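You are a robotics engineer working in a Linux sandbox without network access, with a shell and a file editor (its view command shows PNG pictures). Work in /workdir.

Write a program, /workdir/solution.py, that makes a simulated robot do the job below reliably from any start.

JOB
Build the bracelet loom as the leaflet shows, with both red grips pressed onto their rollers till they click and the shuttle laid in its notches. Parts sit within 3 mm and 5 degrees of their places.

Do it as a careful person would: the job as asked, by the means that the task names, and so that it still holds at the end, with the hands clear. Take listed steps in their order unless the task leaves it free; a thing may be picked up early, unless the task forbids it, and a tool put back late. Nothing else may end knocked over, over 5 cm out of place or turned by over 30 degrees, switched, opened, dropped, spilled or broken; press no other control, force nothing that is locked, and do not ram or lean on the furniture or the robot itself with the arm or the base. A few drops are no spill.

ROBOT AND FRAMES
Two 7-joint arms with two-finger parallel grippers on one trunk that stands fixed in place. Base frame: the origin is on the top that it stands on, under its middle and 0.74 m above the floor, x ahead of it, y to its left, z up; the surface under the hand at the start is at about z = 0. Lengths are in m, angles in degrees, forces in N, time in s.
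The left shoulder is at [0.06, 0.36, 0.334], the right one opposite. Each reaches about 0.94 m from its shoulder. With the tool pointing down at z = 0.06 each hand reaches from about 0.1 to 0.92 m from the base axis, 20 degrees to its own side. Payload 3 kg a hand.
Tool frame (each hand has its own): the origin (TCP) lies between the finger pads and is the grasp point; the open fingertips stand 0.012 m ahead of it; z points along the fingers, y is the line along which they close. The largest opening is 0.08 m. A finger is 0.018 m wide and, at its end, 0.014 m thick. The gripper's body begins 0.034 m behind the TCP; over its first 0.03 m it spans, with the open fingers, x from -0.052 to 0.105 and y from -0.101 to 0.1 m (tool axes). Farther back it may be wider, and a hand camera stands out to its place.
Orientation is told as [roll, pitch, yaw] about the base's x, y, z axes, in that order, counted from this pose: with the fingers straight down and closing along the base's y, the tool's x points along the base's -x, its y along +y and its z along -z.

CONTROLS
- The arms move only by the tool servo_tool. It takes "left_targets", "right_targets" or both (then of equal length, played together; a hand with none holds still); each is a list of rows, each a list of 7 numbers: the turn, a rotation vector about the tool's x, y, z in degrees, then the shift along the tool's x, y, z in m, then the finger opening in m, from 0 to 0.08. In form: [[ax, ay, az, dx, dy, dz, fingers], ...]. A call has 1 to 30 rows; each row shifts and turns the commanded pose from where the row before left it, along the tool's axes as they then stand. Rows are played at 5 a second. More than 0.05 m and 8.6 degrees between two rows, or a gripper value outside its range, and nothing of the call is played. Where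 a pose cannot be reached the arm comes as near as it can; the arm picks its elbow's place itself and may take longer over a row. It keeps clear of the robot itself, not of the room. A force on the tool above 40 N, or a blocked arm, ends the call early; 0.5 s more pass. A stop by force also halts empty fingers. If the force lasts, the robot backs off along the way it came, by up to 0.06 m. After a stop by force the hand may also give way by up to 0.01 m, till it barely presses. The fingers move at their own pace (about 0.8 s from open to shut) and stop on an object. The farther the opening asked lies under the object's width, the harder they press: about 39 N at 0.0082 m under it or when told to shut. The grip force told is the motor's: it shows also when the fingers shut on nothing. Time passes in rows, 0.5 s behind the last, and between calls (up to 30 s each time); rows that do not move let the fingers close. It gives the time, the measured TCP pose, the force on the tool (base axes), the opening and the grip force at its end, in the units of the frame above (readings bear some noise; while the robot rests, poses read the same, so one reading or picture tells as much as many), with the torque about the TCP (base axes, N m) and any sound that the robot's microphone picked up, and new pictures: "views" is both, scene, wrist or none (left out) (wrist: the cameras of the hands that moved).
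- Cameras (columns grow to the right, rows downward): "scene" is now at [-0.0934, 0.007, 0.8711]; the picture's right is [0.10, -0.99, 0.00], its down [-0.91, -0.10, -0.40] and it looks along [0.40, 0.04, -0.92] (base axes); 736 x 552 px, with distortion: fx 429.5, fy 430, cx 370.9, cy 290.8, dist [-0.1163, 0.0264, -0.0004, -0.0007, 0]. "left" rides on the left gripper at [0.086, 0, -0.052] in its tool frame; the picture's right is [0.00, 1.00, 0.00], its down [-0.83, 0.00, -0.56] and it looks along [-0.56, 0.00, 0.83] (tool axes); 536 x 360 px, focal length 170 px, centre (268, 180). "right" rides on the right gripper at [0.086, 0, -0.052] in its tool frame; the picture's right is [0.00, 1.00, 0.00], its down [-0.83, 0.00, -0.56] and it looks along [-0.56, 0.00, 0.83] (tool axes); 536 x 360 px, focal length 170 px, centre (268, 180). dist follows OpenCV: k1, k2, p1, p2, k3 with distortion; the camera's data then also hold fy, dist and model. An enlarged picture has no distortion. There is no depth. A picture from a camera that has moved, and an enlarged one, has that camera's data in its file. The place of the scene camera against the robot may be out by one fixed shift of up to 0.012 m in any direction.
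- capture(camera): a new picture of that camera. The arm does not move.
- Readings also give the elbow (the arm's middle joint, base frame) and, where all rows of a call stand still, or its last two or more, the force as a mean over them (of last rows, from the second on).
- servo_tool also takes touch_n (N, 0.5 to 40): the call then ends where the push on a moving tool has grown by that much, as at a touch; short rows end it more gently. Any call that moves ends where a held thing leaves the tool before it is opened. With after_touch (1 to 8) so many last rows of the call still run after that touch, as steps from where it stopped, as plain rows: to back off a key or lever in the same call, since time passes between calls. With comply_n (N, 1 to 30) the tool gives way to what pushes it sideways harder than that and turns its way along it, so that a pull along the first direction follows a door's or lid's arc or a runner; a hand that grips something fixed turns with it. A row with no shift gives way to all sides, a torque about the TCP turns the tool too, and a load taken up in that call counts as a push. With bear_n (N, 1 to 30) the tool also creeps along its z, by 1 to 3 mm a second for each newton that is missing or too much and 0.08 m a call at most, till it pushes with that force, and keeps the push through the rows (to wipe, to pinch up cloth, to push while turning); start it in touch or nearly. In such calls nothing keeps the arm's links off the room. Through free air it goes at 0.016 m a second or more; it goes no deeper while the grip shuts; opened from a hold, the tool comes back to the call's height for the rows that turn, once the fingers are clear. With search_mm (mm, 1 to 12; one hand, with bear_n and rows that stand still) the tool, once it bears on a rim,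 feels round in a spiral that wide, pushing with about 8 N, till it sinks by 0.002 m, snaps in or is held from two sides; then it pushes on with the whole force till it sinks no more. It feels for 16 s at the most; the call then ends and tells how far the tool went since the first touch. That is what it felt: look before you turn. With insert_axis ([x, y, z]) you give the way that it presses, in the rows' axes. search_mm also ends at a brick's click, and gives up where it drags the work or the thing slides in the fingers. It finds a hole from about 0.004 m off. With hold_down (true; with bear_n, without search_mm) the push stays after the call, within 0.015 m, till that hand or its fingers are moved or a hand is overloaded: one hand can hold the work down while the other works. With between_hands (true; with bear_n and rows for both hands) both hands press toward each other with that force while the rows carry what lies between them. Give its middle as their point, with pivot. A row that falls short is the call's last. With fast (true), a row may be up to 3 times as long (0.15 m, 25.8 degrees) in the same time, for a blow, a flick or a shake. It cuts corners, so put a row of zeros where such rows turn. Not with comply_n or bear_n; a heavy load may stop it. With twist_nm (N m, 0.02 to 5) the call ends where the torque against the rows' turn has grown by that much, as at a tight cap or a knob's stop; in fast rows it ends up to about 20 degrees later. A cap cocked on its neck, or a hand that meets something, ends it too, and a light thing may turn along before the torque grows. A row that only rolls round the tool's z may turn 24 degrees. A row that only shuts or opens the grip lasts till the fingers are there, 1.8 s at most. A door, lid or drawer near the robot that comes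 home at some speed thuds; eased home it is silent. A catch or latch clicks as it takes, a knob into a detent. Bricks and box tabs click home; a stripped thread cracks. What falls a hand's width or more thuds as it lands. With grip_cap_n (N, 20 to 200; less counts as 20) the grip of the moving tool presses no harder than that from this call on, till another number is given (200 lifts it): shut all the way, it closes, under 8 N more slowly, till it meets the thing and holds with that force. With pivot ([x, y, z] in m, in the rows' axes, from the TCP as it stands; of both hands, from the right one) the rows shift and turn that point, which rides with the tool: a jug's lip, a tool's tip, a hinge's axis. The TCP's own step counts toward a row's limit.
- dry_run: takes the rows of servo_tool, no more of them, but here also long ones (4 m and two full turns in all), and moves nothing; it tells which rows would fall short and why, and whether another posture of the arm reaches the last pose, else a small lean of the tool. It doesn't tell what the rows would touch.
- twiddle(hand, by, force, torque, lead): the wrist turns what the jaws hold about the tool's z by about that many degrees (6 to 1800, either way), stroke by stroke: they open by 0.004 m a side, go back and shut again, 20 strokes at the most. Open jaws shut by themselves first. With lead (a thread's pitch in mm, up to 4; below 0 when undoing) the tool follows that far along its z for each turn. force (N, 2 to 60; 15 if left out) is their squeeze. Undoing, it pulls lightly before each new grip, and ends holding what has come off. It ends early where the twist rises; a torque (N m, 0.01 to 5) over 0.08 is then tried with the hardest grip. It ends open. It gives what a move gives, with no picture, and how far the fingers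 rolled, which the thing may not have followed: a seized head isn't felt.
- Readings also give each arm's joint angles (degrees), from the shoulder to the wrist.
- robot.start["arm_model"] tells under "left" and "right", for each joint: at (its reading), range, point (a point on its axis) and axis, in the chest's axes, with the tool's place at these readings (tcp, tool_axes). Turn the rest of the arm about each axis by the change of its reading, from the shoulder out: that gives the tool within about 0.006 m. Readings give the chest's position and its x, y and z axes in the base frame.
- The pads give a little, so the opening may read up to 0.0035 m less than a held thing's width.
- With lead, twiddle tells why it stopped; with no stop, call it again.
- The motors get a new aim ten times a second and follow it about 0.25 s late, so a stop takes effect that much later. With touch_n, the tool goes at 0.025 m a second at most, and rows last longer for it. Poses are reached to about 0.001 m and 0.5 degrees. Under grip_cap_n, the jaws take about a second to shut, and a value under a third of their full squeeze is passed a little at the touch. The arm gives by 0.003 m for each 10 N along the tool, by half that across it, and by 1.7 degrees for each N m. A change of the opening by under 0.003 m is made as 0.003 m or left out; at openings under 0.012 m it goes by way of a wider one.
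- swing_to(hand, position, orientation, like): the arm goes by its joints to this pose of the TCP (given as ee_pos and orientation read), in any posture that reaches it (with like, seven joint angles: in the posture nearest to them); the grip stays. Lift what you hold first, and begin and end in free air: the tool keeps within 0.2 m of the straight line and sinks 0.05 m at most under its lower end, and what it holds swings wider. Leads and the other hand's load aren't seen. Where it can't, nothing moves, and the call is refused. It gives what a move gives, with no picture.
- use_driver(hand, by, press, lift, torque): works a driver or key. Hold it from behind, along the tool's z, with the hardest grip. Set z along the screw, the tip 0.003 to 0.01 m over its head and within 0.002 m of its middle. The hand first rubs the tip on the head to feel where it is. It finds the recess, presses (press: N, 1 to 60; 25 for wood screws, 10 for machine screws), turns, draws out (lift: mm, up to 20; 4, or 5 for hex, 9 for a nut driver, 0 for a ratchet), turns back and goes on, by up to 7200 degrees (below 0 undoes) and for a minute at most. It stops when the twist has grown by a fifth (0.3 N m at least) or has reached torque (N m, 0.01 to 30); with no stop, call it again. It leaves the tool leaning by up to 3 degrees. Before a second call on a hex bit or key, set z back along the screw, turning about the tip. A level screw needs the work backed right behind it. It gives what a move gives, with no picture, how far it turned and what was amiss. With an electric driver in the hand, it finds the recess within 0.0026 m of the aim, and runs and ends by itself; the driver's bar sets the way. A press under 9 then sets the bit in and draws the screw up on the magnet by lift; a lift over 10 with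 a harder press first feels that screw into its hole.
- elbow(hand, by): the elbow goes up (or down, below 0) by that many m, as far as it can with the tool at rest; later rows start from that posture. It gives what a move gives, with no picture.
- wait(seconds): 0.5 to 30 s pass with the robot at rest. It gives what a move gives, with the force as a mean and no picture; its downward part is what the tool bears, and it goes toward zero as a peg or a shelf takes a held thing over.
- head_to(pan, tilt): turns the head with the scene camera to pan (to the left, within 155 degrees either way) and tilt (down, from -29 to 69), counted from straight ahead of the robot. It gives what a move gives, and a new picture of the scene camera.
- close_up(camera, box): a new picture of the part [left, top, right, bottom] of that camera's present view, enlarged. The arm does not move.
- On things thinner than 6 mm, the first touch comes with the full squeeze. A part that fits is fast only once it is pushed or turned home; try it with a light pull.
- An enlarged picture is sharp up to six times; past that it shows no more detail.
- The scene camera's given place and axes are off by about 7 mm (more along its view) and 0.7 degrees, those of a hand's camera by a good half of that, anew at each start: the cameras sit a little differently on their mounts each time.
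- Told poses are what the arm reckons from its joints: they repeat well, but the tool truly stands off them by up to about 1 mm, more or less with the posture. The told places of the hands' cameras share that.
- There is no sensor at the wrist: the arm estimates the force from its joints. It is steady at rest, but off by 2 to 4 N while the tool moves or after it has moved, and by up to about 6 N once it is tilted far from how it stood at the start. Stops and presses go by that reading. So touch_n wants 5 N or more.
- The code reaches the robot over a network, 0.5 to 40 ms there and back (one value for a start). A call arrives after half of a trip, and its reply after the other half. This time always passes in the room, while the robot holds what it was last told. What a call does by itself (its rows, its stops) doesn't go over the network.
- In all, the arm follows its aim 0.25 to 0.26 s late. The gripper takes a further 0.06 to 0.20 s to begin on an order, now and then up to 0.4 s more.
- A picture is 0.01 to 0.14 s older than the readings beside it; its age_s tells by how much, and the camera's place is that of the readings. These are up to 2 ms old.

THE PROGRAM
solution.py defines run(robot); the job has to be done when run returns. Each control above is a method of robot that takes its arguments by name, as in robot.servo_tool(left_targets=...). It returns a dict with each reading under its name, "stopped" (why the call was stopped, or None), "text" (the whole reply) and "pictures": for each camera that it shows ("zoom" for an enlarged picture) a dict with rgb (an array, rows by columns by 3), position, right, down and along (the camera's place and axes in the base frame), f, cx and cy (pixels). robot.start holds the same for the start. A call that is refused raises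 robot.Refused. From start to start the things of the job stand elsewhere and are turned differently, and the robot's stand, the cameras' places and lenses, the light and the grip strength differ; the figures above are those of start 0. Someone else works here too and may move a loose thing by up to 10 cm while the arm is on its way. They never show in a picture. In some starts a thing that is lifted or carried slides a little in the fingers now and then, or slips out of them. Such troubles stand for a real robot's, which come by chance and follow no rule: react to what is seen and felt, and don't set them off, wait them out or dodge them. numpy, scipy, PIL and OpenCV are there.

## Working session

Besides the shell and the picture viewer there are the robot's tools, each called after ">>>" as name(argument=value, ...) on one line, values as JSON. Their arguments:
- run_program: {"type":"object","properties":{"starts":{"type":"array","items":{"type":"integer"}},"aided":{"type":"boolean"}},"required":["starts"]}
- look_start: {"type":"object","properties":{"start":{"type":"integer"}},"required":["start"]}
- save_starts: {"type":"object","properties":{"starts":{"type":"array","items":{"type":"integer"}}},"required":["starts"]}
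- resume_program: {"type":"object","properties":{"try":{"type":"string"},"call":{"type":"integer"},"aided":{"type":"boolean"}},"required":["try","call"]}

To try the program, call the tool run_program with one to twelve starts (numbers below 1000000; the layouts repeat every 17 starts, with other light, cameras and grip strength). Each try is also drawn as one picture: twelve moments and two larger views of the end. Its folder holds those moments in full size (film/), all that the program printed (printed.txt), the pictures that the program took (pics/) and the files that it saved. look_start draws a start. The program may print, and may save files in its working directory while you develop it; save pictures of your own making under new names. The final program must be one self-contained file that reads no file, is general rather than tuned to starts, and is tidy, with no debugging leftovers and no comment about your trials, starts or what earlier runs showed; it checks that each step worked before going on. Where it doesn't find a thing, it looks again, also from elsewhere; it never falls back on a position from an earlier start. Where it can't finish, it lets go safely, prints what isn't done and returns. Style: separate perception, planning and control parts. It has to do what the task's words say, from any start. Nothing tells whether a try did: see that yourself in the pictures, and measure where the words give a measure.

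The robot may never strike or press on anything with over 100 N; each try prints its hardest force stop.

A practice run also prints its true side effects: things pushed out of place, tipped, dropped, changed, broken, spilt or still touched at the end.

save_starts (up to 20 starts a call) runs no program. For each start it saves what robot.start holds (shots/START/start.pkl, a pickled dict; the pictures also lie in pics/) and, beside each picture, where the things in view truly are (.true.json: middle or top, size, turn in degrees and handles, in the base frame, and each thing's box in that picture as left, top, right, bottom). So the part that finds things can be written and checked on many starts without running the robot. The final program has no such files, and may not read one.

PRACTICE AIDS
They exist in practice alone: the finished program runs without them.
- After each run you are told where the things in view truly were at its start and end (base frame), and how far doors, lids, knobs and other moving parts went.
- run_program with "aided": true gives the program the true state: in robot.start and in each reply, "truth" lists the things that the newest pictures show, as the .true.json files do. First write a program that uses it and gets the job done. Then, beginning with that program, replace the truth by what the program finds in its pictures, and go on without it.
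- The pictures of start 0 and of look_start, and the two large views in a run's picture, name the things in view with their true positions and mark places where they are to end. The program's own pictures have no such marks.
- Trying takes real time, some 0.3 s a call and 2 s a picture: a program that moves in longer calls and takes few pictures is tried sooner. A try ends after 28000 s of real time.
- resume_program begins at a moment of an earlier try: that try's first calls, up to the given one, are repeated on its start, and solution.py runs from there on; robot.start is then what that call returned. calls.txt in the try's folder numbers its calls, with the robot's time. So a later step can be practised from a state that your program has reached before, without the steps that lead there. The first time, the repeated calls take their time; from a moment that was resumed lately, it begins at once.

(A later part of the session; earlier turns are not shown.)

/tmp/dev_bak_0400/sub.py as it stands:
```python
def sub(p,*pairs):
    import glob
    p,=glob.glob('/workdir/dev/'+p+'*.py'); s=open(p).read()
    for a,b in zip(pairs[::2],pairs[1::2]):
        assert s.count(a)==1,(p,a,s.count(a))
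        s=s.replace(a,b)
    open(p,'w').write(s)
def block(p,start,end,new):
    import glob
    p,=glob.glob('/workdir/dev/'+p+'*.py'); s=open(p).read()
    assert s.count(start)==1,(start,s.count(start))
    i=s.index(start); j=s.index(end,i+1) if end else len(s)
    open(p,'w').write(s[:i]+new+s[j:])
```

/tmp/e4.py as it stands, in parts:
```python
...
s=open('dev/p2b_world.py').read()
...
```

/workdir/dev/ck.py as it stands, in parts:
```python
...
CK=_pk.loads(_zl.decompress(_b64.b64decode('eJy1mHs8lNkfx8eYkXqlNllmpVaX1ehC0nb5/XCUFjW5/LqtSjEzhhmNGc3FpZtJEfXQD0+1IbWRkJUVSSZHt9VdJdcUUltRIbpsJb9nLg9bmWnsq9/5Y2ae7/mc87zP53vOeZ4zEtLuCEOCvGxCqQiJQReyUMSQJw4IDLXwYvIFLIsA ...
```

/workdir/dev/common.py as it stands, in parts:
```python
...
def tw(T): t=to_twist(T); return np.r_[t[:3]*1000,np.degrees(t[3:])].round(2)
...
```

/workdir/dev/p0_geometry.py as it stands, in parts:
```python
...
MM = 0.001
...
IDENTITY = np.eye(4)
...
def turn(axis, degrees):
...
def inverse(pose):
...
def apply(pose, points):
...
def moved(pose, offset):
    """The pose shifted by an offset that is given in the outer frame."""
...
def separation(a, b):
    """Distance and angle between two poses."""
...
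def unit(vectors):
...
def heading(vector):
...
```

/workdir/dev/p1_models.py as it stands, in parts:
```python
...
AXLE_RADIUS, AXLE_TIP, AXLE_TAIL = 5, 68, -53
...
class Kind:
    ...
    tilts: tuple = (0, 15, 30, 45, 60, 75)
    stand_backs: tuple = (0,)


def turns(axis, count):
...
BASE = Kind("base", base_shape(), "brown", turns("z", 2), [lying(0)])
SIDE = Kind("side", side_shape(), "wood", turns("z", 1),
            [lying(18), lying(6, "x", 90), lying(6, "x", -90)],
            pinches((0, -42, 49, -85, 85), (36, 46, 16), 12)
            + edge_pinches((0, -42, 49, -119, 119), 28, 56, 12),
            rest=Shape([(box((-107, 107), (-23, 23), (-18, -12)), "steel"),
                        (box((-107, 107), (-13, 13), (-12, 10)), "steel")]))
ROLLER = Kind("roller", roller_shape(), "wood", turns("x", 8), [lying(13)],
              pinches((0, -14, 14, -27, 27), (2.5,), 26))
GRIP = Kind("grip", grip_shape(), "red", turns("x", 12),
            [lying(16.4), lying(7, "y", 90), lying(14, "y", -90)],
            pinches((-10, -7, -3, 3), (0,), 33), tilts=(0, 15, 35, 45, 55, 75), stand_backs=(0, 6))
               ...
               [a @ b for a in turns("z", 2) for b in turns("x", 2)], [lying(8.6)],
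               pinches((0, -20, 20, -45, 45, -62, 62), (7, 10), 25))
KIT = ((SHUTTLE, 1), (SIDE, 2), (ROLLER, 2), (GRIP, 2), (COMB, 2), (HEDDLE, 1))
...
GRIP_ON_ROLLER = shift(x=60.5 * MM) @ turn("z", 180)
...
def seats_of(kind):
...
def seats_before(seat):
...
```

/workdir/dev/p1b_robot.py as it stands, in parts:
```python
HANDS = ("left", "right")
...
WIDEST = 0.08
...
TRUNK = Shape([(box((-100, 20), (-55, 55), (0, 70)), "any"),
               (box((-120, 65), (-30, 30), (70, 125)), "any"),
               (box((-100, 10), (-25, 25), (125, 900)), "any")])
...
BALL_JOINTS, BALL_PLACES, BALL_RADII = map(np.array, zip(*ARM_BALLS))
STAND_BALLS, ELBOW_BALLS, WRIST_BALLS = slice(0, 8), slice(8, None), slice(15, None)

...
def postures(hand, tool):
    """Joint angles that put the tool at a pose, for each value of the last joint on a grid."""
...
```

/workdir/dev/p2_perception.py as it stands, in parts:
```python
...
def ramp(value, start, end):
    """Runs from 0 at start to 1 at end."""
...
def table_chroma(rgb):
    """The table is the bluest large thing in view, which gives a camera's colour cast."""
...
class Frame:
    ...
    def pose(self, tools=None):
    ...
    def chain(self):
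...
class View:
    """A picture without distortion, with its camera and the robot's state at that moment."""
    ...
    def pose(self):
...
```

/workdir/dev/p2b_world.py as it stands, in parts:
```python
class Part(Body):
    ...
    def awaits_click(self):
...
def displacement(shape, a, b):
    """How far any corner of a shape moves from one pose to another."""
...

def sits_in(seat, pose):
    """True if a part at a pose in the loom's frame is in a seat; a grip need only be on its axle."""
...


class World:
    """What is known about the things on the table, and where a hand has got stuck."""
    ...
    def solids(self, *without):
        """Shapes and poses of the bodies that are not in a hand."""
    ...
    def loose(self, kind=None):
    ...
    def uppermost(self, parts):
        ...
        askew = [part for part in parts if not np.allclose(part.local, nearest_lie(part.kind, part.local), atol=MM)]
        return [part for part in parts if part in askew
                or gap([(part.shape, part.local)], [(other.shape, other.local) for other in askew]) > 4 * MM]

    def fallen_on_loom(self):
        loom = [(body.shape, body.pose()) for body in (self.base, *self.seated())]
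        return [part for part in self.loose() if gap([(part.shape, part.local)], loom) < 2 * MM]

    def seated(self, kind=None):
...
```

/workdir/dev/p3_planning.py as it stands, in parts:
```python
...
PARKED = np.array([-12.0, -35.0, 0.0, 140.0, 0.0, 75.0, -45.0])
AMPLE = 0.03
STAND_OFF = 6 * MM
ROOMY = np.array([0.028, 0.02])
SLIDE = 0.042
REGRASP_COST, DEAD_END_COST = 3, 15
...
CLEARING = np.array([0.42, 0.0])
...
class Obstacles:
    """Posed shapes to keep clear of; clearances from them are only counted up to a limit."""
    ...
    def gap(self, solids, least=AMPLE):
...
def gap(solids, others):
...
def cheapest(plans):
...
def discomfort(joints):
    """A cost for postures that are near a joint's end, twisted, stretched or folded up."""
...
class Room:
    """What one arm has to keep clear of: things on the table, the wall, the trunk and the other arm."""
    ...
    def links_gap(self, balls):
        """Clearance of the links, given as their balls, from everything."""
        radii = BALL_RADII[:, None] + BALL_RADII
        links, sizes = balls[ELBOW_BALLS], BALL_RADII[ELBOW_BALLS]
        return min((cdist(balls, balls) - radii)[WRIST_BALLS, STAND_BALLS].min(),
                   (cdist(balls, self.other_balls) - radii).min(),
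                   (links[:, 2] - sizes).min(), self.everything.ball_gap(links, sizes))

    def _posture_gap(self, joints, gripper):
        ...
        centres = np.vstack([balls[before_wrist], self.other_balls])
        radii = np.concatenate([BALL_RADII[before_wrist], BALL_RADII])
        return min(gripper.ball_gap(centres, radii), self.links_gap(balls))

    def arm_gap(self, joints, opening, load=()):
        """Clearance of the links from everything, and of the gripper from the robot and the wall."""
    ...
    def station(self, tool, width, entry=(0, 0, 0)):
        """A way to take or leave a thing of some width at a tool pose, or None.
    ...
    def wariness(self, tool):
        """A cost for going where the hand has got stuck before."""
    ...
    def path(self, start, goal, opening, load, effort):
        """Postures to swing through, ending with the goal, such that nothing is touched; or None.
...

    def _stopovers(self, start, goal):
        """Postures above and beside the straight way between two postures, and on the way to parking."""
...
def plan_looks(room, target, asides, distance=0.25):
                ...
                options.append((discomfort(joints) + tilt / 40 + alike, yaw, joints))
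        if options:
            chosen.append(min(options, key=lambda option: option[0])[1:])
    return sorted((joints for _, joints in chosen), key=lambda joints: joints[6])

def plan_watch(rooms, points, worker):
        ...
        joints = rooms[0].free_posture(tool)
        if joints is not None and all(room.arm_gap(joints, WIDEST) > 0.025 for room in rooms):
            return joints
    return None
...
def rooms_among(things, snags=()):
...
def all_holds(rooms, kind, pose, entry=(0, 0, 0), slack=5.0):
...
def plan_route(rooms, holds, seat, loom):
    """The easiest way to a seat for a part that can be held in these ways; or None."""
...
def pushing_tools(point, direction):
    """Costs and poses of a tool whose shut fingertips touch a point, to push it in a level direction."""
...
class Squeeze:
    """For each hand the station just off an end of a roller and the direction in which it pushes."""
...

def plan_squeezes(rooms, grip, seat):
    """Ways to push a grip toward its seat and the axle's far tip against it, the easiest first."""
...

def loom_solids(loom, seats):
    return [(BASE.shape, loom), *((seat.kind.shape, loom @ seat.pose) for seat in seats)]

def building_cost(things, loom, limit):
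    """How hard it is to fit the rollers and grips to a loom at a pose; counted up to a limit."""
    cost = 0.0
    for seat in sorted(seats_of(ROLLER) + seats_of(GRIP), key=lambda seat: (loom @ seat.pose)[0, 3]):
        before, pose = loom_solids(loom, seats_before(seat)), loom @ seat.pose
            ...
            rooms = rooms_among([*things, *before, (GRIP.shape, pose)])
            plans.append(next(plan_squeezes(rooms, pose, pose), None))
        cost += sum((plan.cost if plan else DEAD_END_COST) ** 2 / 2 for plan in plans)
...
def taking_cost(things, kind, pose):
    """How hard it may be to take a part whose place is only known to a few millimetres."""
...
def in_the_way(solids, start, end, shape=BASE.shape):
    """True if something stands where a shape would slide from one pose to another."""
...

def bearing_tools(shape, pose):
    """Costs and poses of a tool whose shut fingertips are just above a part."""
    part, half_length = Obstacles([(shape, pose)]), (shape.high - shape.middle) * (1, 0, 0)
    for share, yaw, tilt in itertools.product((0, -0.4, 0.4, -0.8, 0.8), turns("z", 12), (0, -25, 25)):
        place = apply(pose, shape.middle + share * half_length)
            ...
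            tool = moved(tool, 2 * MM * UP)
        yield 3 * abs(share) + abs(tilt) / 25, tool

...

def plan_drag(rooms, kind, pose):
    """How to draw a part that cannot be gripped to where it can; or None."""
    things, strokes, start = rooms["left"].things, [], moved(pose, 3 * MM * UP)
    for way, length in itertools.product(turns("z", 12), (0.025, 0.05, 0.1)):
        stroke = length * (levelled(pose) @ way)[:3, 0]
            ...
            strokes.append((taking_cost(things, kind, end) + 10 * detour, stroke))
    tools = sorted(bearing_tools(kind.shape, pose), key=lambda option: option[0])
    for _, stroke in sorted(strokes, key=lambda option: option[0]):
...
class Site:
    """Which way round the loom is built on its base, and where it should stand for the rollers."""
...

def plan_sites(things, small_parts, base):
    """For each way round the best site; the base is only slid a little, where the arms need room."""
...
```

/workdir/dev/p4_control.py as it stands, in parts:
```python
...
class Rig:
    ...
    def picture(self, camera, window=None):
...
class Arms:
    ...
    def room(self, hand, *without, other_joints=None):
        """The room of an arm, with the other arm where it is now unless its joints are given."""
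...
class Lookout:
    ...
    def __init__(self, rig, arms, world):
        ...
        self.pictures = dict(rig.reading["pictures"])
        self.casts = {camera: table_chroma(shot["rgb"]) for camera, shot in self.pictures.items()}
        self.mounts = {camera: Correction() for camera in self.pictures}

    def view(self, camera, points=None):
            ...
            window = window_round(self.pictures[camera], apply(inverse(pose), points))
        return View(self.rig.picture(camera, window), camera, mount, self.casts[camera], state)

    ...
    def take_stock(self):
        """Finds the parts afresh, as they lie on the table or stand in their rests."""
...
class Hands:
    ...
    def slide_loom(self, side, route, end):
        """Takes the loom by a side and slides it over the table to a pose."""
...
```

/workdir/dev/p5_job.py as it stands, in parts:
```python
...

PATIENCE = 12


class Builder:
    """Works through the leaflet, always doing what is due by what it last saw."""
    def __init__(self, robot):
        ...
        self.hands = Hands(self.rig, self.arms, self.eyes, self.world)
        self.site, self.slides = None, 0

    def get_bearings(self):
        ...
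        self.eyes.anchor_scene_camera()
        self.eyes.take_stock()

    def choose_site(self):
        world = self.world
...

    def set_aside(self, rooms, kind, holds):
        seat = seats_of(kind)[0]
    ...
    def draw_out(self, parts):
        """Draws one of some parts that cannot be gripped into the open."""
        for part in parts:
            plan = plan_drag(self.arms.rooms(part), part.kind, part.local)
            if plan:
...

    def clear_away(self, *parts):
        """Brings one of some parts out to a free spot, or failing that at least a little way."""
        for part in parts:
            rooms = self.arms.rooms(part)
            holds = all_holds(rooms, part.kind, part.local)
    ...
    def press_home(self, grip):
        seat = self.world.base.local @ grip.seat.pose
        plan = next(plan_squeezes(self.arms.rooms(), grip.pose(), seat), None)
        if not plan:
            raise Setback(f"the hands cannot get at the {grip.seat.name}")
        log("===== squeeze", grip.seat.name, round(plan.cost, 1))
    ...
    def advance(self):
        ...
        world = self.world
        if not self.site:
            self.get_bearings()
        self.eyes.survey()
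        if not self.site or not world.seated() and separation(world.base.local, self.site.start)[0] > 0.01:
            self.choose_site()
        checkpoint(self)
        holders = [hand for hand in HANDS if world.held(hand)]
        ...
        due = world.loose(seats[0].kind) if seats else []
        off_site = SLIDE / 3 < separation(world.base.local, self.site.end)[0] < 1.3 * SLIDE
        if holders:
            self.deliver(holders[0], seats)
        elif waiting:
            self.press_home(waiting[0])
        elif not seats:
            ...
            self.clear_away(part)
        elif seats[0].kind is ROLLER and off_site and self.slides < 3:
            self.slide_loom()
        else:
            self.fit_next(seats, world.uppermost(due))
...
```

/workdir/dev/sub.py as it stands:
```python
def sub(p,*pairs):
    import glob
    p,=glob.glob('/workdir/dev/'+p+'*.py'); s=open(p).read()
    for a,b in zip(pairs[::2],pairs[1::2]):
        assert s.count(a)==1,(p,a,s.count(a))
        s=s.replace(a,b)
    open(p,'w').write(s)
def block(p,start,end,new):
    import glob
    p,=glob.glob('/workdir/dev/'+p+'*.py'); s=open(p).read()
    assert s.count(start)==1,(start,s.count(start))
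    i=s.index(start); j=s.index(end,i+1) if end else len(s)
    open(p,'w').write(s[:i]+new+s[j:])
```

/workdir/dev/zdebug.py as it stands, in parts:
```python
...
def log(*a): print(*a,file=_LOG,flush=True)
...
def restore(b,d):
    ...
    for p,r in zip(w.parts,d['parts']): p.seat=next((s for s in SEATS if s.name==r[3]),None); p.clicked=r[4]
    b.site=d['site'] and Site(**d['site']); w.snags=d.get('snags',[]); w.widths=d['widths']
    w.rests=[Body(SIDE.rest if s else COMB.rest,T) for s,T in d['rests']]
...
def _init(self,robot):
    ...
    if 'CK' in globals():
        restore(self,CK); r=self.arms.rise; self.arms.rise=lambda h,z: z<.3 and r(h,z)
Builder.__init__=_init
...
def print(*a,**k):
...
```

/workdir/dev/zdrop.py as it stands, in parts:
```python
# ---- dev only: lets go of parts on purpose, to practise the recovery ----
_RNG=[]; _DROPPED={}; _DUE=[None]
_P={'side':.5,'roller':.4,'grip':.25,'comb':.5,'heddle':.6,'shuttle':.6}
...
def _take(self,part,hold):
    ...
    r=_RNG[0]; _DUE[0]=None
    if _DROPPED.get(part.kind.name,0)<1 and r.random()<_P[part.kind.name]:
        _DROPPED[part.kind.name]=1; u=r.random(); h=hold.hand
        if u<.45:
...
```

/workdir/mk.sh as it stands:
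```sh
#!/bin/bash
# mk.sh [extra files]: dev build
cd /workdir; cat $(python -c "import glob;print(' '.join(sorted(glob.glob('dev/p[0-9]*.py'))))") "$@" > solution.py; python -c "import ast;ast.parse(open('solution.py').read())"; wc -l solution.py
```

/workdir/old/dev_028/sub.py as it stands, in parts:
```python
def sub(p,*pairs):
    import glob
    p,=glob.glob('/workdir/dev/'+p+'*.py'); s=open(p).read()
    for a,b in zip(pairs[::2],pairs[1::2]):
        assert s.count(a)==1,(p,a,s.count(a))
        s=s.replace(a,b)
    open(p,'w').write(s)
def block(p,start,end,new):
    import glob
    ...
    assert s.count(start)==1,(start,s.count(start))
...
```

View /tmp/a.png

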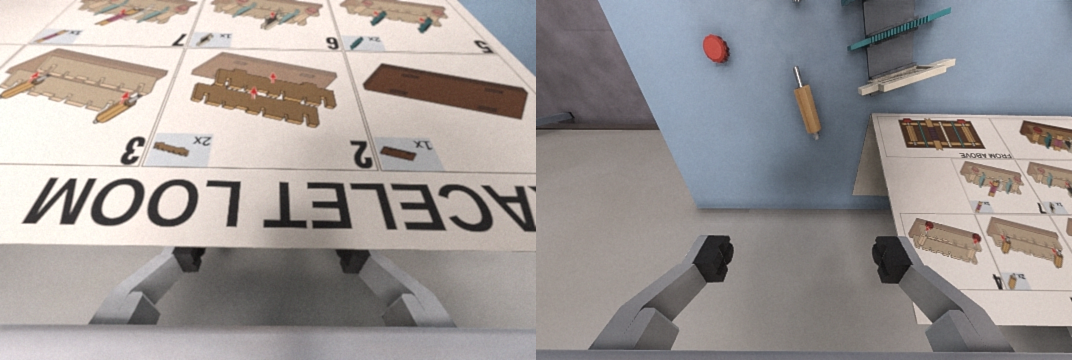

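```bash
cd /workdir; cat > /tmp/e2.py <<'E'
exec(open('dev/sub.py').read())
sub('p4','''        self.casts = {camera: table_chroma(shot["rgb"]) for camera, shot in self.pictures.items()}
''','''        self.casts = {}
''','''        return View(self.rig.picture(camera, window), camera, mount, self.casts[camera], state)''',
'''        picture = self.rig.picture(camera, window)
        if camera not in self.casts:
            self.casts[camera] = table_chroma(picture["rgb"])
        return View(picture, camera, mount, self.casts[camera], state)''')
sub('p1b','STAND_BALLS, ELBOW_BALLS,','''# The controller gives the other arm a wider berth than its size calls for.
OTHER_RADII = BALL_RADII + 6 * MM
STAND_BALLS, ELBOW_BALLS,''')
sub('p1_','''    stand_backs: tuple = (0,)
''','''    stand_backs: tuple = (0,)
    bearing_share: float = 0.0
''','(7, 10), 25))','(7, 10), 25), bearing_share=0.65)')
sub('p3','''        radii = BALL_RADII[:, None] + BALL_RADII
        links, sizes = balls[ELBOW_BALLS], BALL_RADII[ELBOW_BALLS]
        return min((cdist(balls, balls) - radii)[WRIST_BALLS, STAND_BALLS].min(),
                   (cdist(balls, self.other_balls) - radii).min(),''','''        radii, links, sizes = BALL_RADII[:, None], balls[ELBOW_BALLS], BALL_RADII[ELBOW_BALLS]
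        return min((cdist(balls, balls) - radii - BALL_RADII)[WRIST_BALLS, STAND_BALLS].min(),
                   (cdist(balls, self.other_balls) - radii - OTHER_RADII).min(),''',
'[BALL_RADII[before_wrist], BALL_RADII])','[BALL_RADII[before_wrist], OTHER_RADII])',
'''    def _stopovers(self''','''    def can_reach(self, joints):
        """True if the parked arm has a plain way to a posture."""
        return self.path(PARKED, joints, WIDEST, (), 2) is not None

    def _stopovers(self''',
'''        if options:
            chosen.append(min(options, key=lambda option: option[0])[1:])
''','''        options.sort(key=lambda option: option[0])
        chosen += itertools.islice(((yaw, joints) for _, yaw, joints in options if room.can_reach(joints)), 1)
''',
'''        if joints is not None and all(room.arm_gap(joints, WIDEST) > 0.025 for room in rooms):
            return joints''','''        if (joints is not None and all(room.arm_gap(joints, WIDEST) > 0.02 for room in rooms)
                and Room(rooms[0].hand, rooms[0].things).can_reach(joints)):
            return joints''')
block('p3','def plan_squeezes(','def loom_solids','''def plan_squeeze(rooms, grip, seat):
    """The easiest way to push a grip toward its seat and the axle's far tip against it, or None."""
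    ends = [apply(grip, (GRIP.shape.low[0] - MM, 0, 0)),
            apply(seat @ inverse(GRIP_ON_ROLLER), (AXLE_TAIL * MM, 0, 0))]
    along, pairs, best = unit(ends[1] - ends[0]), [], None
    for hands in (HANDS, HANDS[::-1]):
        directions = dict(zip(hands, (along, -along)))
        options = [[(cost + discomfort(postures(hand, tool)).min(initial=1e3) + rooms[hand].wariness(tool), tool)
                    for cost, tool in pushing_tools(end - STAND_OFF * directions[hand], directions[hand])]
                   for hand, end in zip(hands, ends)]
        pairs += [(a[0] + b[0], dict(zip(hands, (a[1], b[1]))), directions)
                  for a, b in itertools.product(*options) if a[0] + b[0] < 1e3]
    for cost, tools, directions in sorted(pairs, key=lambda pair: pair[0]):
        if best and cost >= best.cost:
            break
        left, right = (rooms[hand].station(tools[hand], None) for hand in HANDS)
        clearance = left and right and mutual_gap(left, right)
        if clearance and clearance > 6 * MM:
            cost += 4 * ramp(clearance, AMPLE, 6 * MM) ** 2
            best = cheapest([best, Squeeze({"left": left, "right": right}, directions, cost)])
    return best


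''')
sub('p3','''def plan_squeeze(rooms''','''def mutual_gap(left, right):
    """The clearance of the arms, with shut fingers, at and above two stations."""
    least = AMPLE
    for joints, other in itertools.product(*((s.joints, s.hover_joints) for s in (left, right))):
        least = min(least, Room("left", [], other, 0).arm_gap(joints, 0)) if least > 0 else least
    return least


def plan_squeeze(rooms''',
'''def building_cost(things, loom, limit):
    """How hard it is to fit the rollers and grips to a loom at a pose; counted up to a limit."""
    cost = 0.0
    for seat in sorted(seats_of(ROLLER) + seats_of(GRIP), key''','''def building_cost(things, loom, seats, limit):
    """How hard it is to fill some seats of a loom at a pose; counted up to a limit."""
    cost = 0.0
    for seat in sorted(seats, key''',
'next(plan_squeezes(rooms, pose, pose), None)','plan_squeeze(rooms, pose, pose)',
'''def bearing_tools(shape, pose):
    """Costs and poses of a tool whose shut fingertips are just above a part."""
    part, half_length = Obstacles([(shape, pose)]), (shape.high - shape.middle) * (1, 0, 0)
    for share, yaw, tilt in itertools.product((0, -0.4, 0.4, -0.8, 0.8), turns("z", 12), (0, -25, 25)):''',
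'''def bearing_tools(kind, pose):
    """Costs and poses of a tool whose shut fingertips are just above a part."""
    shape, shares = kind.shape, (0, -0.35, 0.35, -0.65, 0.65, -0.85, 0.85)
    part, half_length = Obstacles([(shape, pose)]), (shape.high - shape.middle) * (1, 0, 0)
    for share, yaw, tilt in itertools.product(shares, turns("z", 12), (0, -25, 25)):''',
'yield 3 * abs(share) + abs(tilt)','yield 3 * abs(abs(share) - kind.bearing_share) + abs(tilt)',
'bearing_tools(kind.shape, pose), key','bearing_tools(kind, pose), key',
'SLIDE = 0.042','SLIDE, LONG_SLIDE = 0.042, 0.075')
block('p3','def plan_sites(',None,'''def plan_site(things, small_parts, start, seats):
    """The best site for filling some seats; the base is only slid a little, where the arms need room."""
    directions = heading(CLEARING - start[:2, 3]) + np.array([0, -30, 30, -60, 60])
    best = Site(start, start, building_cost(things, start, seats, np.inf))
    for (length, cost), direction, yaw in itertools.product(((SLIDE, 4), (LONG_SLIDE, 24)), directions, (0, -23, 23)):
        end = moved(start @ turn("z", yaw), length * turn("z", direction)[:3, 0])
        if cost + 1 < best.cost and not in_the_way([*things, (TRUNK, IDENTITY)], start, end):
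            cost += abs(yaw) / 20 + 3 * sum(in_the_way([part], start, end) for part in small_parts)
            cost += building_cost(things, end, seats, best.cost - cost)
            best = cheapest([best, Site(start, end, cost)])
    return best
''')
block('p5','    def choose_site(self):','    def set_aside','''    def best_site(self, start):
        """Where to slide the loom from a pose for the rollers and grips that are still to be done."""
        world = self.world
        small = [part for part in world.loose() if not part.kind.rest]
        things = world.solids(world.base, *world.seated(), *small, *world.loose(SIDE))
        done = [part.seat for part in world.seated() if not part.awaits_click()]
        seats = [seat for seat in seats_of(ROLLER) + seats_of(GRIP) if seat not in done]
        site = plan_site(things, [(part.shape, part.local) for part in small], start, seats)
        for grip, seat in zip(world.loose(GRIP), seats_of(GRIP)):
            rooms = rooms_among(things + loom_solids(site.end, seats_before(seat)))
            route = plan_route(rooms, all_holds(rooms, GRIP, grip.local), seat, site.end)
            site.cost += (route.cost if route else DEAD_END_COST) / 2
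        log("site", round(site.cost, 1), tw(inverse(site.start) @ site.end))
        return site

    def choose_site(self):
        """Plans the site unless the loom stands as planned; a bare base can be used either way round."""
        base, site = self.world.base, self.site
        if not site or min(displacement(BASE.shape, base.local, pose) for pose in (site.start, site.end)) > ASTRAY:
            twins = [IDENTITY] if self.world.seated() else BASE.twins
            self.site = cheapest(self.best_site(base.local @ twin) for twin in twins)
            base.local = self.site.start

''')
sub('p5','PATIENCE = 12\n','PATIENCE = 12\nASTRAY = 0.015\n',
'self.site, self.slides = None, 0','self.has_bearings, self.site, self.slides = False, None, 0',
'''        self.eyes.take_stock()
''','''        self.eyes.take_stock()
        self.has_bearings = True
''',
'''        plan = next(plan_squeezes(self.arms.rooms(), grip.pose(), seat), None)
        if not plan:
''','''        plan = plan_squeeze(self.arms.rooms(), grip.pose(), seat)
        if not plan:
            self.site = None
''',
'''        if not self.site:
            self.get_bearings()''','''        if not self.has_bearings:
            self.get_bearings()''',
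'''        if not self.site or not world.seated() and separation(world.base.local, self.site.start)[0] > 0.01:
            self.choose_site()
''','''        self.choose_site()
''',
'''SLIDE / 3 < separation(world.base.local, self.site.end)[0] < 1.3 * SLIDE''','''displacement(BASE.shape, world.base.local, self.site.end) > ASTRAY''',
'''        elif waiting:
''','''        elif off_site and len(world.seated(SIDE)) == 2 and not fallen and self.slides < 4:
            self.slide_loom()
        elif waiting:
''','''        elif seats[0].kind is ROLLER and off_site and self.slides < 3:
            self.slide_loom()
''','',
'''    def clear_away(self, *parts):
        """Brings one of some parts out to a free spot, or failing that at least a little way."""
        for part in parts:
''','''    def blockers(self, parts):
        """The loose neighbours without which one of some parts could be gripped, the nearest first."""
        for part in parts:
            others = [other for other in self.world.loose() if other is not part]
            others.sort(key=lambda other: separation(other.local, part.local)[0])
            for group in (others[:1], others[1:2], others[:2]):
                if taking_cost(self.world.solids(part, *group), part.kind, part.local) < DEAD_END_COST:
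                    yield from group

    def clear_away(self, *parts):
        """Brings one of some parts out to a free spot; failing that, what is in its way."""
        for part in itertools.chain(parts, self.blockers(parts)):
''')
sub('zdebug',"b.site=d['site'] and","b.has_bearings=True; b.site=d['site'] and")
E
python /tmp/e2.py; cat dev/t_awk.py; cat dev/common.py | head -30
```

```text
exec(open('dev/offline.py').read())
exec(open('dev/t_plan.py').read().split("if __name__")[0].split('\n',1)[1])
def from_layout(s):
    b=Builder(Fake()); w=b.world; base,parts,fixed=layout(s)
    w.base=Body(BASE.shape,base); w.furniture=[Body(*f) for f in fixed if f[0] is LEAFLET.shape]
    for k,T in parts: w.add(k,T if k is not GRIP else T@inverse(GRIP.lies[0])@GRIP.lies[1])
    for h in HANDS: setq(b,h,PARKED)
    return b
if __name__=='__main__':
  for s in map(int,sys.argv[1:]):
    b=from_layout(s); t=time.time(); print('layout',s,len(b.world.parts)); b.choose_site(); t1=time.time(); p=b.awkward_part(); print(' ->',p and p.kind.name,round(t1-t),round(time.time()-t1),flush=True)
import pickle,json,time,sys,glob,os
for f in sorted(glob.glob('/workdir/dev/p[0-9]*.py')): exec(compile(open(f).read(),f,'exec'))
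from PIL import Image
np.set_printoptions(suppress=True,linewidth=200,precision=3)
def tw(T): t=to_twist(T); return np.r_[t[:3]*1000,np.degrees(t[3:])].round(2)
def overlay(view,bodies,others=(),s=2,reach=0.001):
    im=cv2.resize(view.image.clip(0,255).astype('u1'),None,fx=s,fy=s,interpolation=cv2.INTER_CUBIC)
    for e in visible_edges([view],bodies,others):
        e.scan(reach); o,sc=e.match(np.zeros(len(e.points)))
        for p,c,r in zip(e.pixels,sc,e.rim):
            cv2.circle(im,tuple((((p+.5)*s-.5)*4).round().astype(int).tolist()),3,((0,255,0) if r else (0,255,255)) if c>.25 else (255,0,0) if r else (255,128,0),-1,cv2.LINE_AA,2)
    return im
def grid(ims,cols,out='/tmp/a.png'):
    h=max(i.shape[0] for i in ims); w=max(i.shape[1] for i in ims); rows=-(-len(ims)//cols)
    W=np.zeros((h*rows,w*cols,3),'u1')
    for k,i in enumerate(ims): W[k//cols*h:k//cols*h+i.shape[0],k%cols*w:k%cols*w+i.shape[1]]=i
    Image.fromarray(W).save(out)
def state_of(st):
    return RobotState({h:np.array(st[h+'_joint angles']) for h in HANDS},{h:make_pose(Rotation.from_euler('xyz',st[h+'_orientation'],degrees=True).as_matrix(),st[h+'_ee_pos'])@FINGERS_DOWN for h in HANDS},{h:st[h+'_finger_gap'] for h in HANDS})
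def truth_of(s):
    T={}
    for c in ['scene','left','right']:
        for t in json.load(open(f'/workdir/shots/{s}/pics/000_{c}.true.json'))['things']: T[(t['name'],tuple(t['centre']))]=t
    return list(T.values())
def load_views(run):
    out={}
    with open(run+'/views.pkl','rb') as f:
        while True:
            try: i,p,cam,m,cast,st=pickle.load(f)
            except EOFError: break
```

```bash
cd /workdir; cat > /tmp/e3.py <<'E'
exec(open('dev/sub.py').read())
sub('p3','def plan_drag(rooms, kind, pose):','def plan_drag(rooms, kind, pose, lengths):',
'turns("z", 12), (0.025, 0.05, 0.1)):','turns("z", 12), lengths):')
sub('p5','''        """Draws one of some parts that cannot be gripped into the open."""
        for part in parts:
            plan = plan_drag(self.arms.rooms(part), part.kind, part.local)''','''        """Draws one of some parts that cannot be gripped into the open; not far, if a rest may come along."""
        for part in parts:
            lengths = (0.025, 0.04) if touches(part, self.world.rests) else (0.025, 0.05, 0.1)
            plan = plan_drag(self.arms.rooms(part), part.kind, part.local, lengths)''')
sub('p2b','''def sits_in(seat''','''def touches(part, bodies, margin=3 * MM):
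    return gap([(part.shape, part.pose())], [(body.shape, body.pose()) for body in bodies]) < margin


def sits_in(seat''','''if part in askew
                or gap([(part.shape, part.local)], [(other.shape, other.local) for other in askew]) > 4 * MM]''','''if part in askew or not touches(part, askew)]''',
'''        loom = [(body.shape, body.pose()) for body in (self.base, *self.seated())]
        return [part for part in self.loose() if gap([(part.shape, part.local)], loom) < 2 * MM]''','''        return [part for part in self.loose() if touches(part, [self.base, *self.seated()], 2 * MM)]''')
E
python /tmp/e3.py; (python dev/t_awk.py 0 1 2 3 4 5 6 7 8 > /tmp/h1.txt 2>&1 &  python dev/t_awk.py 9 10 11 12 13 14 15 16 > /tmp/h2.txt 2>&1; wait); cat /tmp/h1.txt /tmp/h2.txt | grep -v awkward | tr '\n' ' ' | sed -E 's/ +/ /g; s/layout/\nlayout/g; s/ -?0\. / /g; s/ -?0\. / /g'
```

```text
layout 0 10 site 17.9 [-38.16 -17.54 0. ] site 25.7 [41.82 -3.89 23. ] -> shuttle 65 5 
layout 1 10 site 11.6 [0. 0. 0.] site 12.2 [0. 0. 0.] -> None 21 9 
layout 2 10 site 13.9 [-40.73 -10.25 0. ] site 10.0 [0. 0. 0.] -> None 26 7 
layout 3 10 site 9.3 [0. 0. 0.] site 21.4 [23.36 34.91 0. ] -> None 34 7 
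layout 4 10 site 35.4 [-37.57 -18.78 23. ] site 33.9 [37.57 18.78 23. ] -> grip 77 5 
layout 5 10 site 9.2 [0. 0. 0.] site 11.8 [0. 0. 0.] -> None 18 18 
layout 6 10 site 15.7 [ 40.56 -10.89 0. ] site 13.8 [-40.56 10.89 -23. ] -> shuttle 58 10 
layout 7 10 site 17.4 [0. 0. 0.] site 9.9 [0. 0. 0.] -> None 21 15 
layout 8 10 site 22.8 [-9.19 40.98 0. ] site 11.0 [0. 0. 0.] -> None 39 8 
layout 9 10 site 19.4 [ 8.47 -41.14 23. ] site 20.4 [-27.9 31.39 23. ] -> None 61 16 
layout 10 10 site 14.4 [ 31.99 -27.21 23. ] site 29.4 [-31.99 27.21 23. ] -> None 56 9 
layout 11 10 site 10.4 [0. 0. 0.] site 10.5 [0. 0. 0.] -> None 14 15 
layout 12 10 site 29.4 [-41.91 2.72 23. ] site 40.3 [37.65 18.6 23. ] -> grip 97 9 
layout 13 9 site 6.6 [0. 0. 0.] site 9.4 [0. 0. 0.] -> None 14 15 
layout 14 10 site 17.7 [0. 0. 0.] site 17.2 [0. 0. 0.] -> None 17 14 
layout 15 10 site 16.7 [ 34.25 24.31 -23. ] site 12.3 [0. 0. 0.] -> None 47 17 
layout 16 10 site 10.1 [0. 0. 0.] site 15.0 [0. 0. 0.] -> None 21 18 
```

```bash
cd /workdir; grep -E "CHECKPOINT|===== drag|does not go in" runs/028_start15/log.txt | grep -B1 -m1 drag; grep -E "CHECKPOINT|does not go in" runs/028_start4/log.txt | grep -A1 "does not go"
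cat > emb.py <<'E'
# emb.py RUN:CALL[:kind to forget] ...
import sys,base64,zlib,pickle
D={}
for a in sys.argv[1:]:
    run,n,*forget=a.split(':'); d=pickle.load(open(f'/workdir/runs/{run}/ck{n}.pkl','rb'))
    d['parts']=[p for p in d['parts'] if not (p[0] in forget and p[2] is None)]
    if 'snags' in forget: d['snags']=[]
    t=[float(l.split()[1]) for l in open(f'/workdir/runs/{run}/calls.txt') if l.split()[0]==n][0]; D[t]=d
print("import base64 as _b64, zlib as _zl\nCKS=_pk.loads(_zl.decompress(_b64.b64decode(%r)))\nCK=None\n"%base64.b64encode(zlib.compress(pickle.dumps(D))).decode(),file=open('/workdir/dev/ck.py','w'))
print(list(D))
E
python - <<'E'
exec(open('/workdir/dev/sub.py').read())
sub('zdebug',"restore(self,CK);","restore(self,CKS[min(CKS,key=lambda t:abs(t-robot.start['time_s']))]);")
E
```

```text
CHECKPOINT 483 cpu 142
===== drag comb left 2.5 [  -1. -100.    0.]
SETBACK the shuttle does not go in
CHECKPOINT 896 cpu 303
SETBACK the shuttle does not go in
CHECKPOINT 921 cpu 309
SETBACK the shuttle does not go in
CHECKPOINT 945 cpu 316
```

```bash
cd /workdir; python emb.py 028_start12:575 028_start10:809 028_start15:483:comb 028_start4:921; ./mk.sh dev/zdebug.py dev/ck.py
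```

```text
[856.2, 1237.1, 657.3, 1424.2]
2941 solution.py
```

>>> resume_program(try="028_start12", call=575, aided=true)

```text
start 12: the program crashed; ended at 892 s after 21 calls; force stops 2, the hardest at 40 N; side effects: none; picture: runs/030_start12/film.png
truly, at the start (base frame, m): loom base middle [0.201, -0.113, 0.011], turned -179.0 degrees; loom side middle [0.378, 0.152, 0.04], turned -87.0 degrees; warp roller middle [0.446, -0.524, 0.013], turned -76.0 degrees; warp comb middle [0.248, -0.436, 0.022], turned -71.0 degrees; loom side middle [0.442, 0.156, 0.04], turned -87.0 degrees; warp roller middle [0.293, -0.61, 0.013], turned -97.0 degrees; warp comb middle [0.296, -0.42, 0.022], turned -71.0 degrees; heddle middle [0.348, -0.402, 0.042], turned -71.0 degrees; shuttle middle [0.25, 0.267, 0.009], turned -16.0 degrees; roller grip middle [0.206, -0.251, 0.011], turned 71.0 degrees; roller grip middle [0.406, -0.156, 0.011], turned -34.0 degrees; leaflet middle [0.617, -0.134, 0.133], turned -86.0 degrees; parts rest middle [0.298, -0.419, 0.009], turned -71.0 degrees; parts rest middle [0.41, 0.154, 0.014], turned -87.0 degrees
truly, at the end (base frame, m): loom base middle [0.246, -0.097, 0.011], turned 168.0 degrees; loom side middle [0.255, -0.053, 0.044], turned -12.0 degrees; warp roller middle [0.164, -0.079, 0.035], turned -71.0 degrees; warp comb middle [0.248, -0.436, 0.022], turned -71.0 degrees; loom side middle [0.236, -0.142, 0.044], turned -12.0 degrees; warp roller middle [0.346, -0.126, 0.057], turned -13.0 degrees; warp comb middle [0.296, -0.42, 0.022], turned -71.0 degrees; heddle middle [0.348, -0.402, 0.042], turned -71.0 degrees; shuttle middle [0.25, 0.267, 0.009], turned -16.0 degrees; roller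 grip middle [0.317, -0.212, 0.017], turned 160.0 degrees; roller grip middle [0.445, -0.252, 0.011], turned -4.0 degrees; parts rest middle [0.298, -0.419, 0.009], turned -71.0 degrees
Traceback (most recent call last):
  File "solution.py", line 2844, in build
    if not self.advance():
           ~~~~~~~~~~~~^^
  File "solution.py", line 2789, in advance
    self.eyes.survey()
    ~~~~~~~~~~~~~~~~^^
  File "solution.py", line 2299, in survey
    self.inspect(part)
    ~~~~~~~~~~~~^^^^^^
  File "solution.py", line 2247, in inspect
    raise Setback(f"the {seat.name} is not in its seat")
<run_path>.Setback: the right roller is not in its seat

During handling of the above exception, another exception occurred:

Traceback (most recent call last):
  File "solution.py", line 2858, in run
    Builder(robot).build()
    ~~~~~~~~~~~~~~~~~~~~^^
  File "solution.py", line 2851, in build
    self.recover()
    ~~~~~~~~~~~~^^
  File "solution.py", line 2826, in recover
    self.arms.rise(hand, 0.16, touch_n=2 * TOUCH)
    ~~~~~~~~~~~~~~^^^^^^^^^^^^^^^^^^^^^^^^^^^^^^^
TypeError: _init.<locals>.<lambda>() got an unexpected keyword argument 'touch_n'
```

>>> resume_program(try="028_start10", call=809, aided=true)

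```text
start 10: the program crashed; ended at 1261 s after 20 calls; force stops 1, the hardest at 40 N; side effects: none; picture: runs/031_start10/film.png
truly, at the start (base frame, m): loom base middle [0.222, -0.03, 0.011], turned 19.0 degrees; loom side middle [0.352, 0.233, 0.04], turned -98.0 degrees; warp roller middle [0.239, -0.307, 0.013], turned -96.0 degrees; warp comb middle [0.424, -0.225, 0.022], turned -116.0 degrees; loom side middle [0.416, 0.225, 0.04], turned -98.0 degrees; warp roller middle [0.272, -0.406, 0.013], turned -112.0 degrees; warp comb middle [0.469, -0.247, 0.022], turned -116.0 degrees; heddle middle [0.518, -0.271, 0.042], turned -116.0 degrees; shuttle middle [0.251, 0.308, 0.009], turned -102.0 degrees; roller grip middle [0.436, -0.087, 0.011], turned 58.0 degrees; roller grip middle [0.36, -0.553, 0.011], turned -114.0 degrees; leaflet middle [0.613, 0.066, 0.133], turned -92.0 degrees; parts rest middle [0.471, -0.248, 0.009], turned -116.0 degrees; parts rest middle [0.384, 0.229, 0.014], turned -98.0 degrees
truly, at the end (base frame, m): loom base middle [0.26, -0.046, 0.011], turned 40.0 degrees; loom side middle [0.231, -0.012, 0.044], turned 41.0 degrees; warp roller middle [0.185, -0.121, 0.057], turned 40.0 degrees; warp comb middle [0.211, -0.088, 0.074], turned -49.0 degrees; loom side middle [0.29, -0.081, 0.044], turned 40.0 degrees; warp roller middle [0.345, 0.016, 0.057], turned 40.0 degrees; warp comb middle [0.308, -0.002, 0.082], turned -50.0 degrees; heddle middle [0.244, -0.325, 0.036], turned 17.0 degrees; shuttle middle [0.26, 0.213, 0.01], turned -136.0 degrees; roller grip middle [0.221, -0.164, 0.057], turned -140.0 degrees; roller grip middle [0.381, -0.028, 0.057], turned 40.0 degrees
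Traceback (most recent call last):
  File "solution.py", line 2844, in build
    if not self.advance():
           ~~~~~~~~~~~~^^
  File "solution.py", line 2789, in advance
    self.eyes.survey()
    ~~~~~~~~~~~~~~~~^^
  File "solution.py", line 2299, in survey
    self.inspect(part)
    ~~~~~~~~~~~~^^^^^^
  File "solution.py", line 2247, in inspect
    raise Setback(f"the {seat.name} is not in its seat")
<run_path>.Setback: the heddle is not in its seat

During handling of the above exception, another exception occurred:

Traceback (most recent call last):
  File "solution.py", line 2858, in run
    Builder(robot).build()
    ~~~~~~~~~~~~~~~~~~~~^^
  File "solution.py", line 2851, in build
    self.recover()
    ~~~~~~~~~~~~^^
  File "solution.py", line 2826, in recover
    self.arms.rise(hand, 0.16, touch_n=2 * TOUCH)
    ~~~~~~~~~~~~~~^^^^^^^^^^^^^^^^^^^^^^^^^^^^^^^
TypeError: _init.<locals>.<lambda>() got an unexpected keyword argument 'touch_n'
```

>>> resume_program(try="028_start15", call=483, aided=true)

```text
start 15: the program ran to its end; ended at 992 s after 218 calls; force stops 0; side effects: none; picture: runs/032_start15/film.png
truly, at the start (base frame, m): loom base middle [0.288, -0.049, 0.011], turned -15.0 degrees; loom side middle [0.36, 0.303, 0.04], turned -80.0 degrees; warp roller middle [0.484, -0.389, 0.013], turned -68.0 degrees; warp comb middle [0.381, -0.264, 0.022], turned -90.0 degrees; loom side middle [0.424, 0.314, 0.04], turned -80.0 degrees; warp roller middle [0.299, -0.515, 0.013], turned -98.0 degrees; warp comb middle [0.431, -0.264, 0.022], turned -90.0 degrees; heddle middle [0.486, -0.264, 0.042], turned -90.0 degrees; shuttle middle [0.261, 0.224, 0.009], turned -108.0 degrees; roller grip middle [0.208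, -0.275, 0.011], turned 77.0 degrees; roller grip middle [0.286, -0.253, 0.011], turned -47.0 degrees; leaflet middle [0.622, -0.036, 0.133], turned -90.0 degrees; parts rest middle [0.434, -0.264, 0.009], turned -90.0 degrees; parts rest middle [0.392, 0.308, 0.014], turned -80.0 degrees
truly, at the end (base frame, m): loom base middle [0.286, -0.049, 0.011], turned -15.0 degrees; loom side middle [0.297, -0.005, 0.044], turned 165.0 degrees; warp roller middle [0.186, -0.015, 0.057], turned 165.0 degrees; warp comb middle [0.349, -0.066, 0.074], turned -105.0 degrees; loom side middle [0.274, -0.092, 0.044], turned 165.0 degrees; warp roller middle [0.389, -0.069, 0.057], turned 165.0 degrees; warp comb middle [0.223, -0.033, 0.074], turned 75.0 degrees; heddle middle [0.303, -0.053, 0.066], turned 75.0 degrees; shuttle middle [0.262, -0.043, 0.074], turned -104.0 degrees; roller grip middle [0.201, 0.04, 0.057], turned -15.0 degrees; roller grip middle [0.403, -0.015, 0.057], turned 165.0 degrees; parts rest middle [0.392, 0.308, 0.014], turned -80.0 degrees; parts rest middle [0.433, -0.264, 0.009], turned -90.0 degrees
The loom is built.
```

>>> resume_program(try="028_start4", call=921, aided=true)

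```text
start 4: the program crashed; ended at 1421 s after 11 calls; force stops 0; side effects: loom shuttle is still touched; picture: runs/033_start4/film.png
truly, at the start (base frame, m): loom base middle [0.212, -0.138, 0.011], turned -173.0 degrees; loom side middle [0.341, 0.204, 0.04], turned -90.0 degrees; warp roller middle [0.38, -0.419, 0.013], turned -95.0 degrees; warp comb middle [0.33, -0.312, 0.022], turned -96.0 degrees; loom side middle [0.406, 0.204, 0.04], turned -90.0 degrees; warp roller middle [0.31, -0.503, 0.013], turned -123.0 degrees; warp comb middle [0.379, -0.317, 0.022], turned -96.0 degrees; heddle middle [0.434, -0.324, 0.042], turned -96.0 degrees; shuttle middle [0.159, 0.071, 0.009], turned -119.0 degrees; roller grip middle [0.398, -0.086, 0.011], turned 97.0 degrees; roller grip middle [0.24, -0.291, 0.011], turned -142.0 degrees; leaflet middle [0.58, -0.026, 0.133], turned -89.0 degrees; parts rest middle [0.382, -0.318, 0.009], turned -96.0 degrees; parts rest middle [0.374, 0.204, 0.014], turned -90.0 degrees
truly, at the end (base frame, m): loom base middle [0.243, -0.117, 0.011], turned -153.0 degrees; loom side middle [0.264, -0.157, 0.044], turned 27.0 degrees; warp roller middle [0.339, -0.074, 0.057], turned 28.0 degrees; warp comb middle [0.3, -0.087, 0.074], turned -63.0 degrees; loom side middle [0.222, -0.077, 0.044], turned 28.0 degrees; warp roller middle [0.153, -0.171, 0.057], turned 28.0 degrees; warp comb middle [0.379, -0.418, 0.003], turned -107.0 degrees; heddle middle [0.228, -0.126, 0.066], turned 117.0 degrees; shuttle middle [0.42, 0.436, 0.4], turned -33.0 degrees; roller grip middle [0.179, -0.221, 0.057], turned -152.0 degrees; roller grip middle [0.366, -0.124, 0.057], turned 28.0 degrees; parts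 rest middle [0.382, -0.318, 0.009], turned -97.0 degrees
Traceback (most recent call last):
  File "solution.py", line 2844, in build
    if not self.advance():
           ~~~~~~~~~~~~^^
  File "solution.py", line 2789, in advance
    self.eyes.survey()
    ~~~~~~~~~~~~~~~~^^
  File "solution.py", line 2299, in survey
    self.inspect(part)
    ~~~~~~~~~~~~^^^^^^
  File "solution.py", line 2247, in inspect
    raise Setback(f"the {seat.name} is not in its seat")
<run_path>.Setback: the left comb is not in its seat

During handling of the above exception, another exception occurred:

Traceback (most recent call last):
  File "solution.py", line 2858, in run
    Builder(robot).build()
    ~~~~~~~~~~~~~~~~~~~~^^
  File "solution.py", line 2851, in build
    self.recover()
    ~~~~~~~~~~~~^^
  File "solution.py", line 2826, in recover
    self.arms.rise(hand, 0.16, touch_n=2 * TOUCH)
    ~~~~~~~~~~~~~~^^^^^^^^^^^^^^^^^^^^^^^^^^^^^^^
TypeError: _init.<locals>.<lambda>() got an unexpected keyword argument 'touch_n'
```

```bash
cd /workdir; ./brief.sh runs/03[0-3]_*
```

```text
## runs/030_start12   #595 t889 
EXAMINE R roller 0.17 [-0.31 -0.53 0.24 -1.16 0.18 -0.36];! R roller is not in its seat;
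## runs/031_start10   #828 t1257 
EXAMINE heddle 0.07 [-0.11 -0.27 0.29 0.81 -0.03 -0.03];! heddle is not in its seat;
## runs/032_start15   #701 t991 CHECKPOINT 687 cpu 58
HUNTED comb 4 0.74 [0.3 0.4 0.2] z0.009 tilt90;clear heddle R False;letgo;HUNTED heddle 2 0.16 [ -143.5 -1124.5 -6. ] z0.036 tilt0;HUNTED heddle 2 0.84 [0.4 0.4 0.3] z0.036 tilt0;R comb R 8.6 lean 15;handover 5.9;searched -0.47;heddle R 0.9 lean 15;shuttle R 1.6;
## runs/033_start4   #931 t1418 
EXAMINE L comb 0.0 [-0.03 -0.38 -0.02 0.41 0. -0.11];! L comb is not in its seat;
```

```bash
cd /workdir; python - <<'E'
exec(open('/workdir/dev/sub.py').read())
sub('zdebug',"self.arms.rise=lambda h,z: z<.3 and r(h,z)","self.arms.rise=lambda h,z,**k: z<.3 and r(h,z,**k)")
sub('zdrop',"_DROPPED.get(part.kind.name,0)<1 and","_DROPPED.get(part.kind.name,0)<_MAX.get(part.kind.name,1) and","_DROPPED[part.kind.name]=1;","_DROPPED[part.kind.name]=_DROPPED.get(part.kind.name,0)+1;","_RNG=[];","_MAX={}; _RNG=[];")
E
cat > dev/zplates.py <<'E'


_P.update(side=0,comb=.6,heddle=.7,shuttle=.9); _MAX.update(shuttle=2)
_open0=World.open_seats
World.open_seats=lambda self:[s for s in _open0(self) if s.kind not in (ROLLER,GRIP)]
Builder.best_site=lambda self,start: Site(start,start,0)
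Builder.awkward_part=lambda self: None
E
./mk.sh dev/zdebug.py dev/zdrop.py dev/zplates.py
```

```text
2970 solution.py
```

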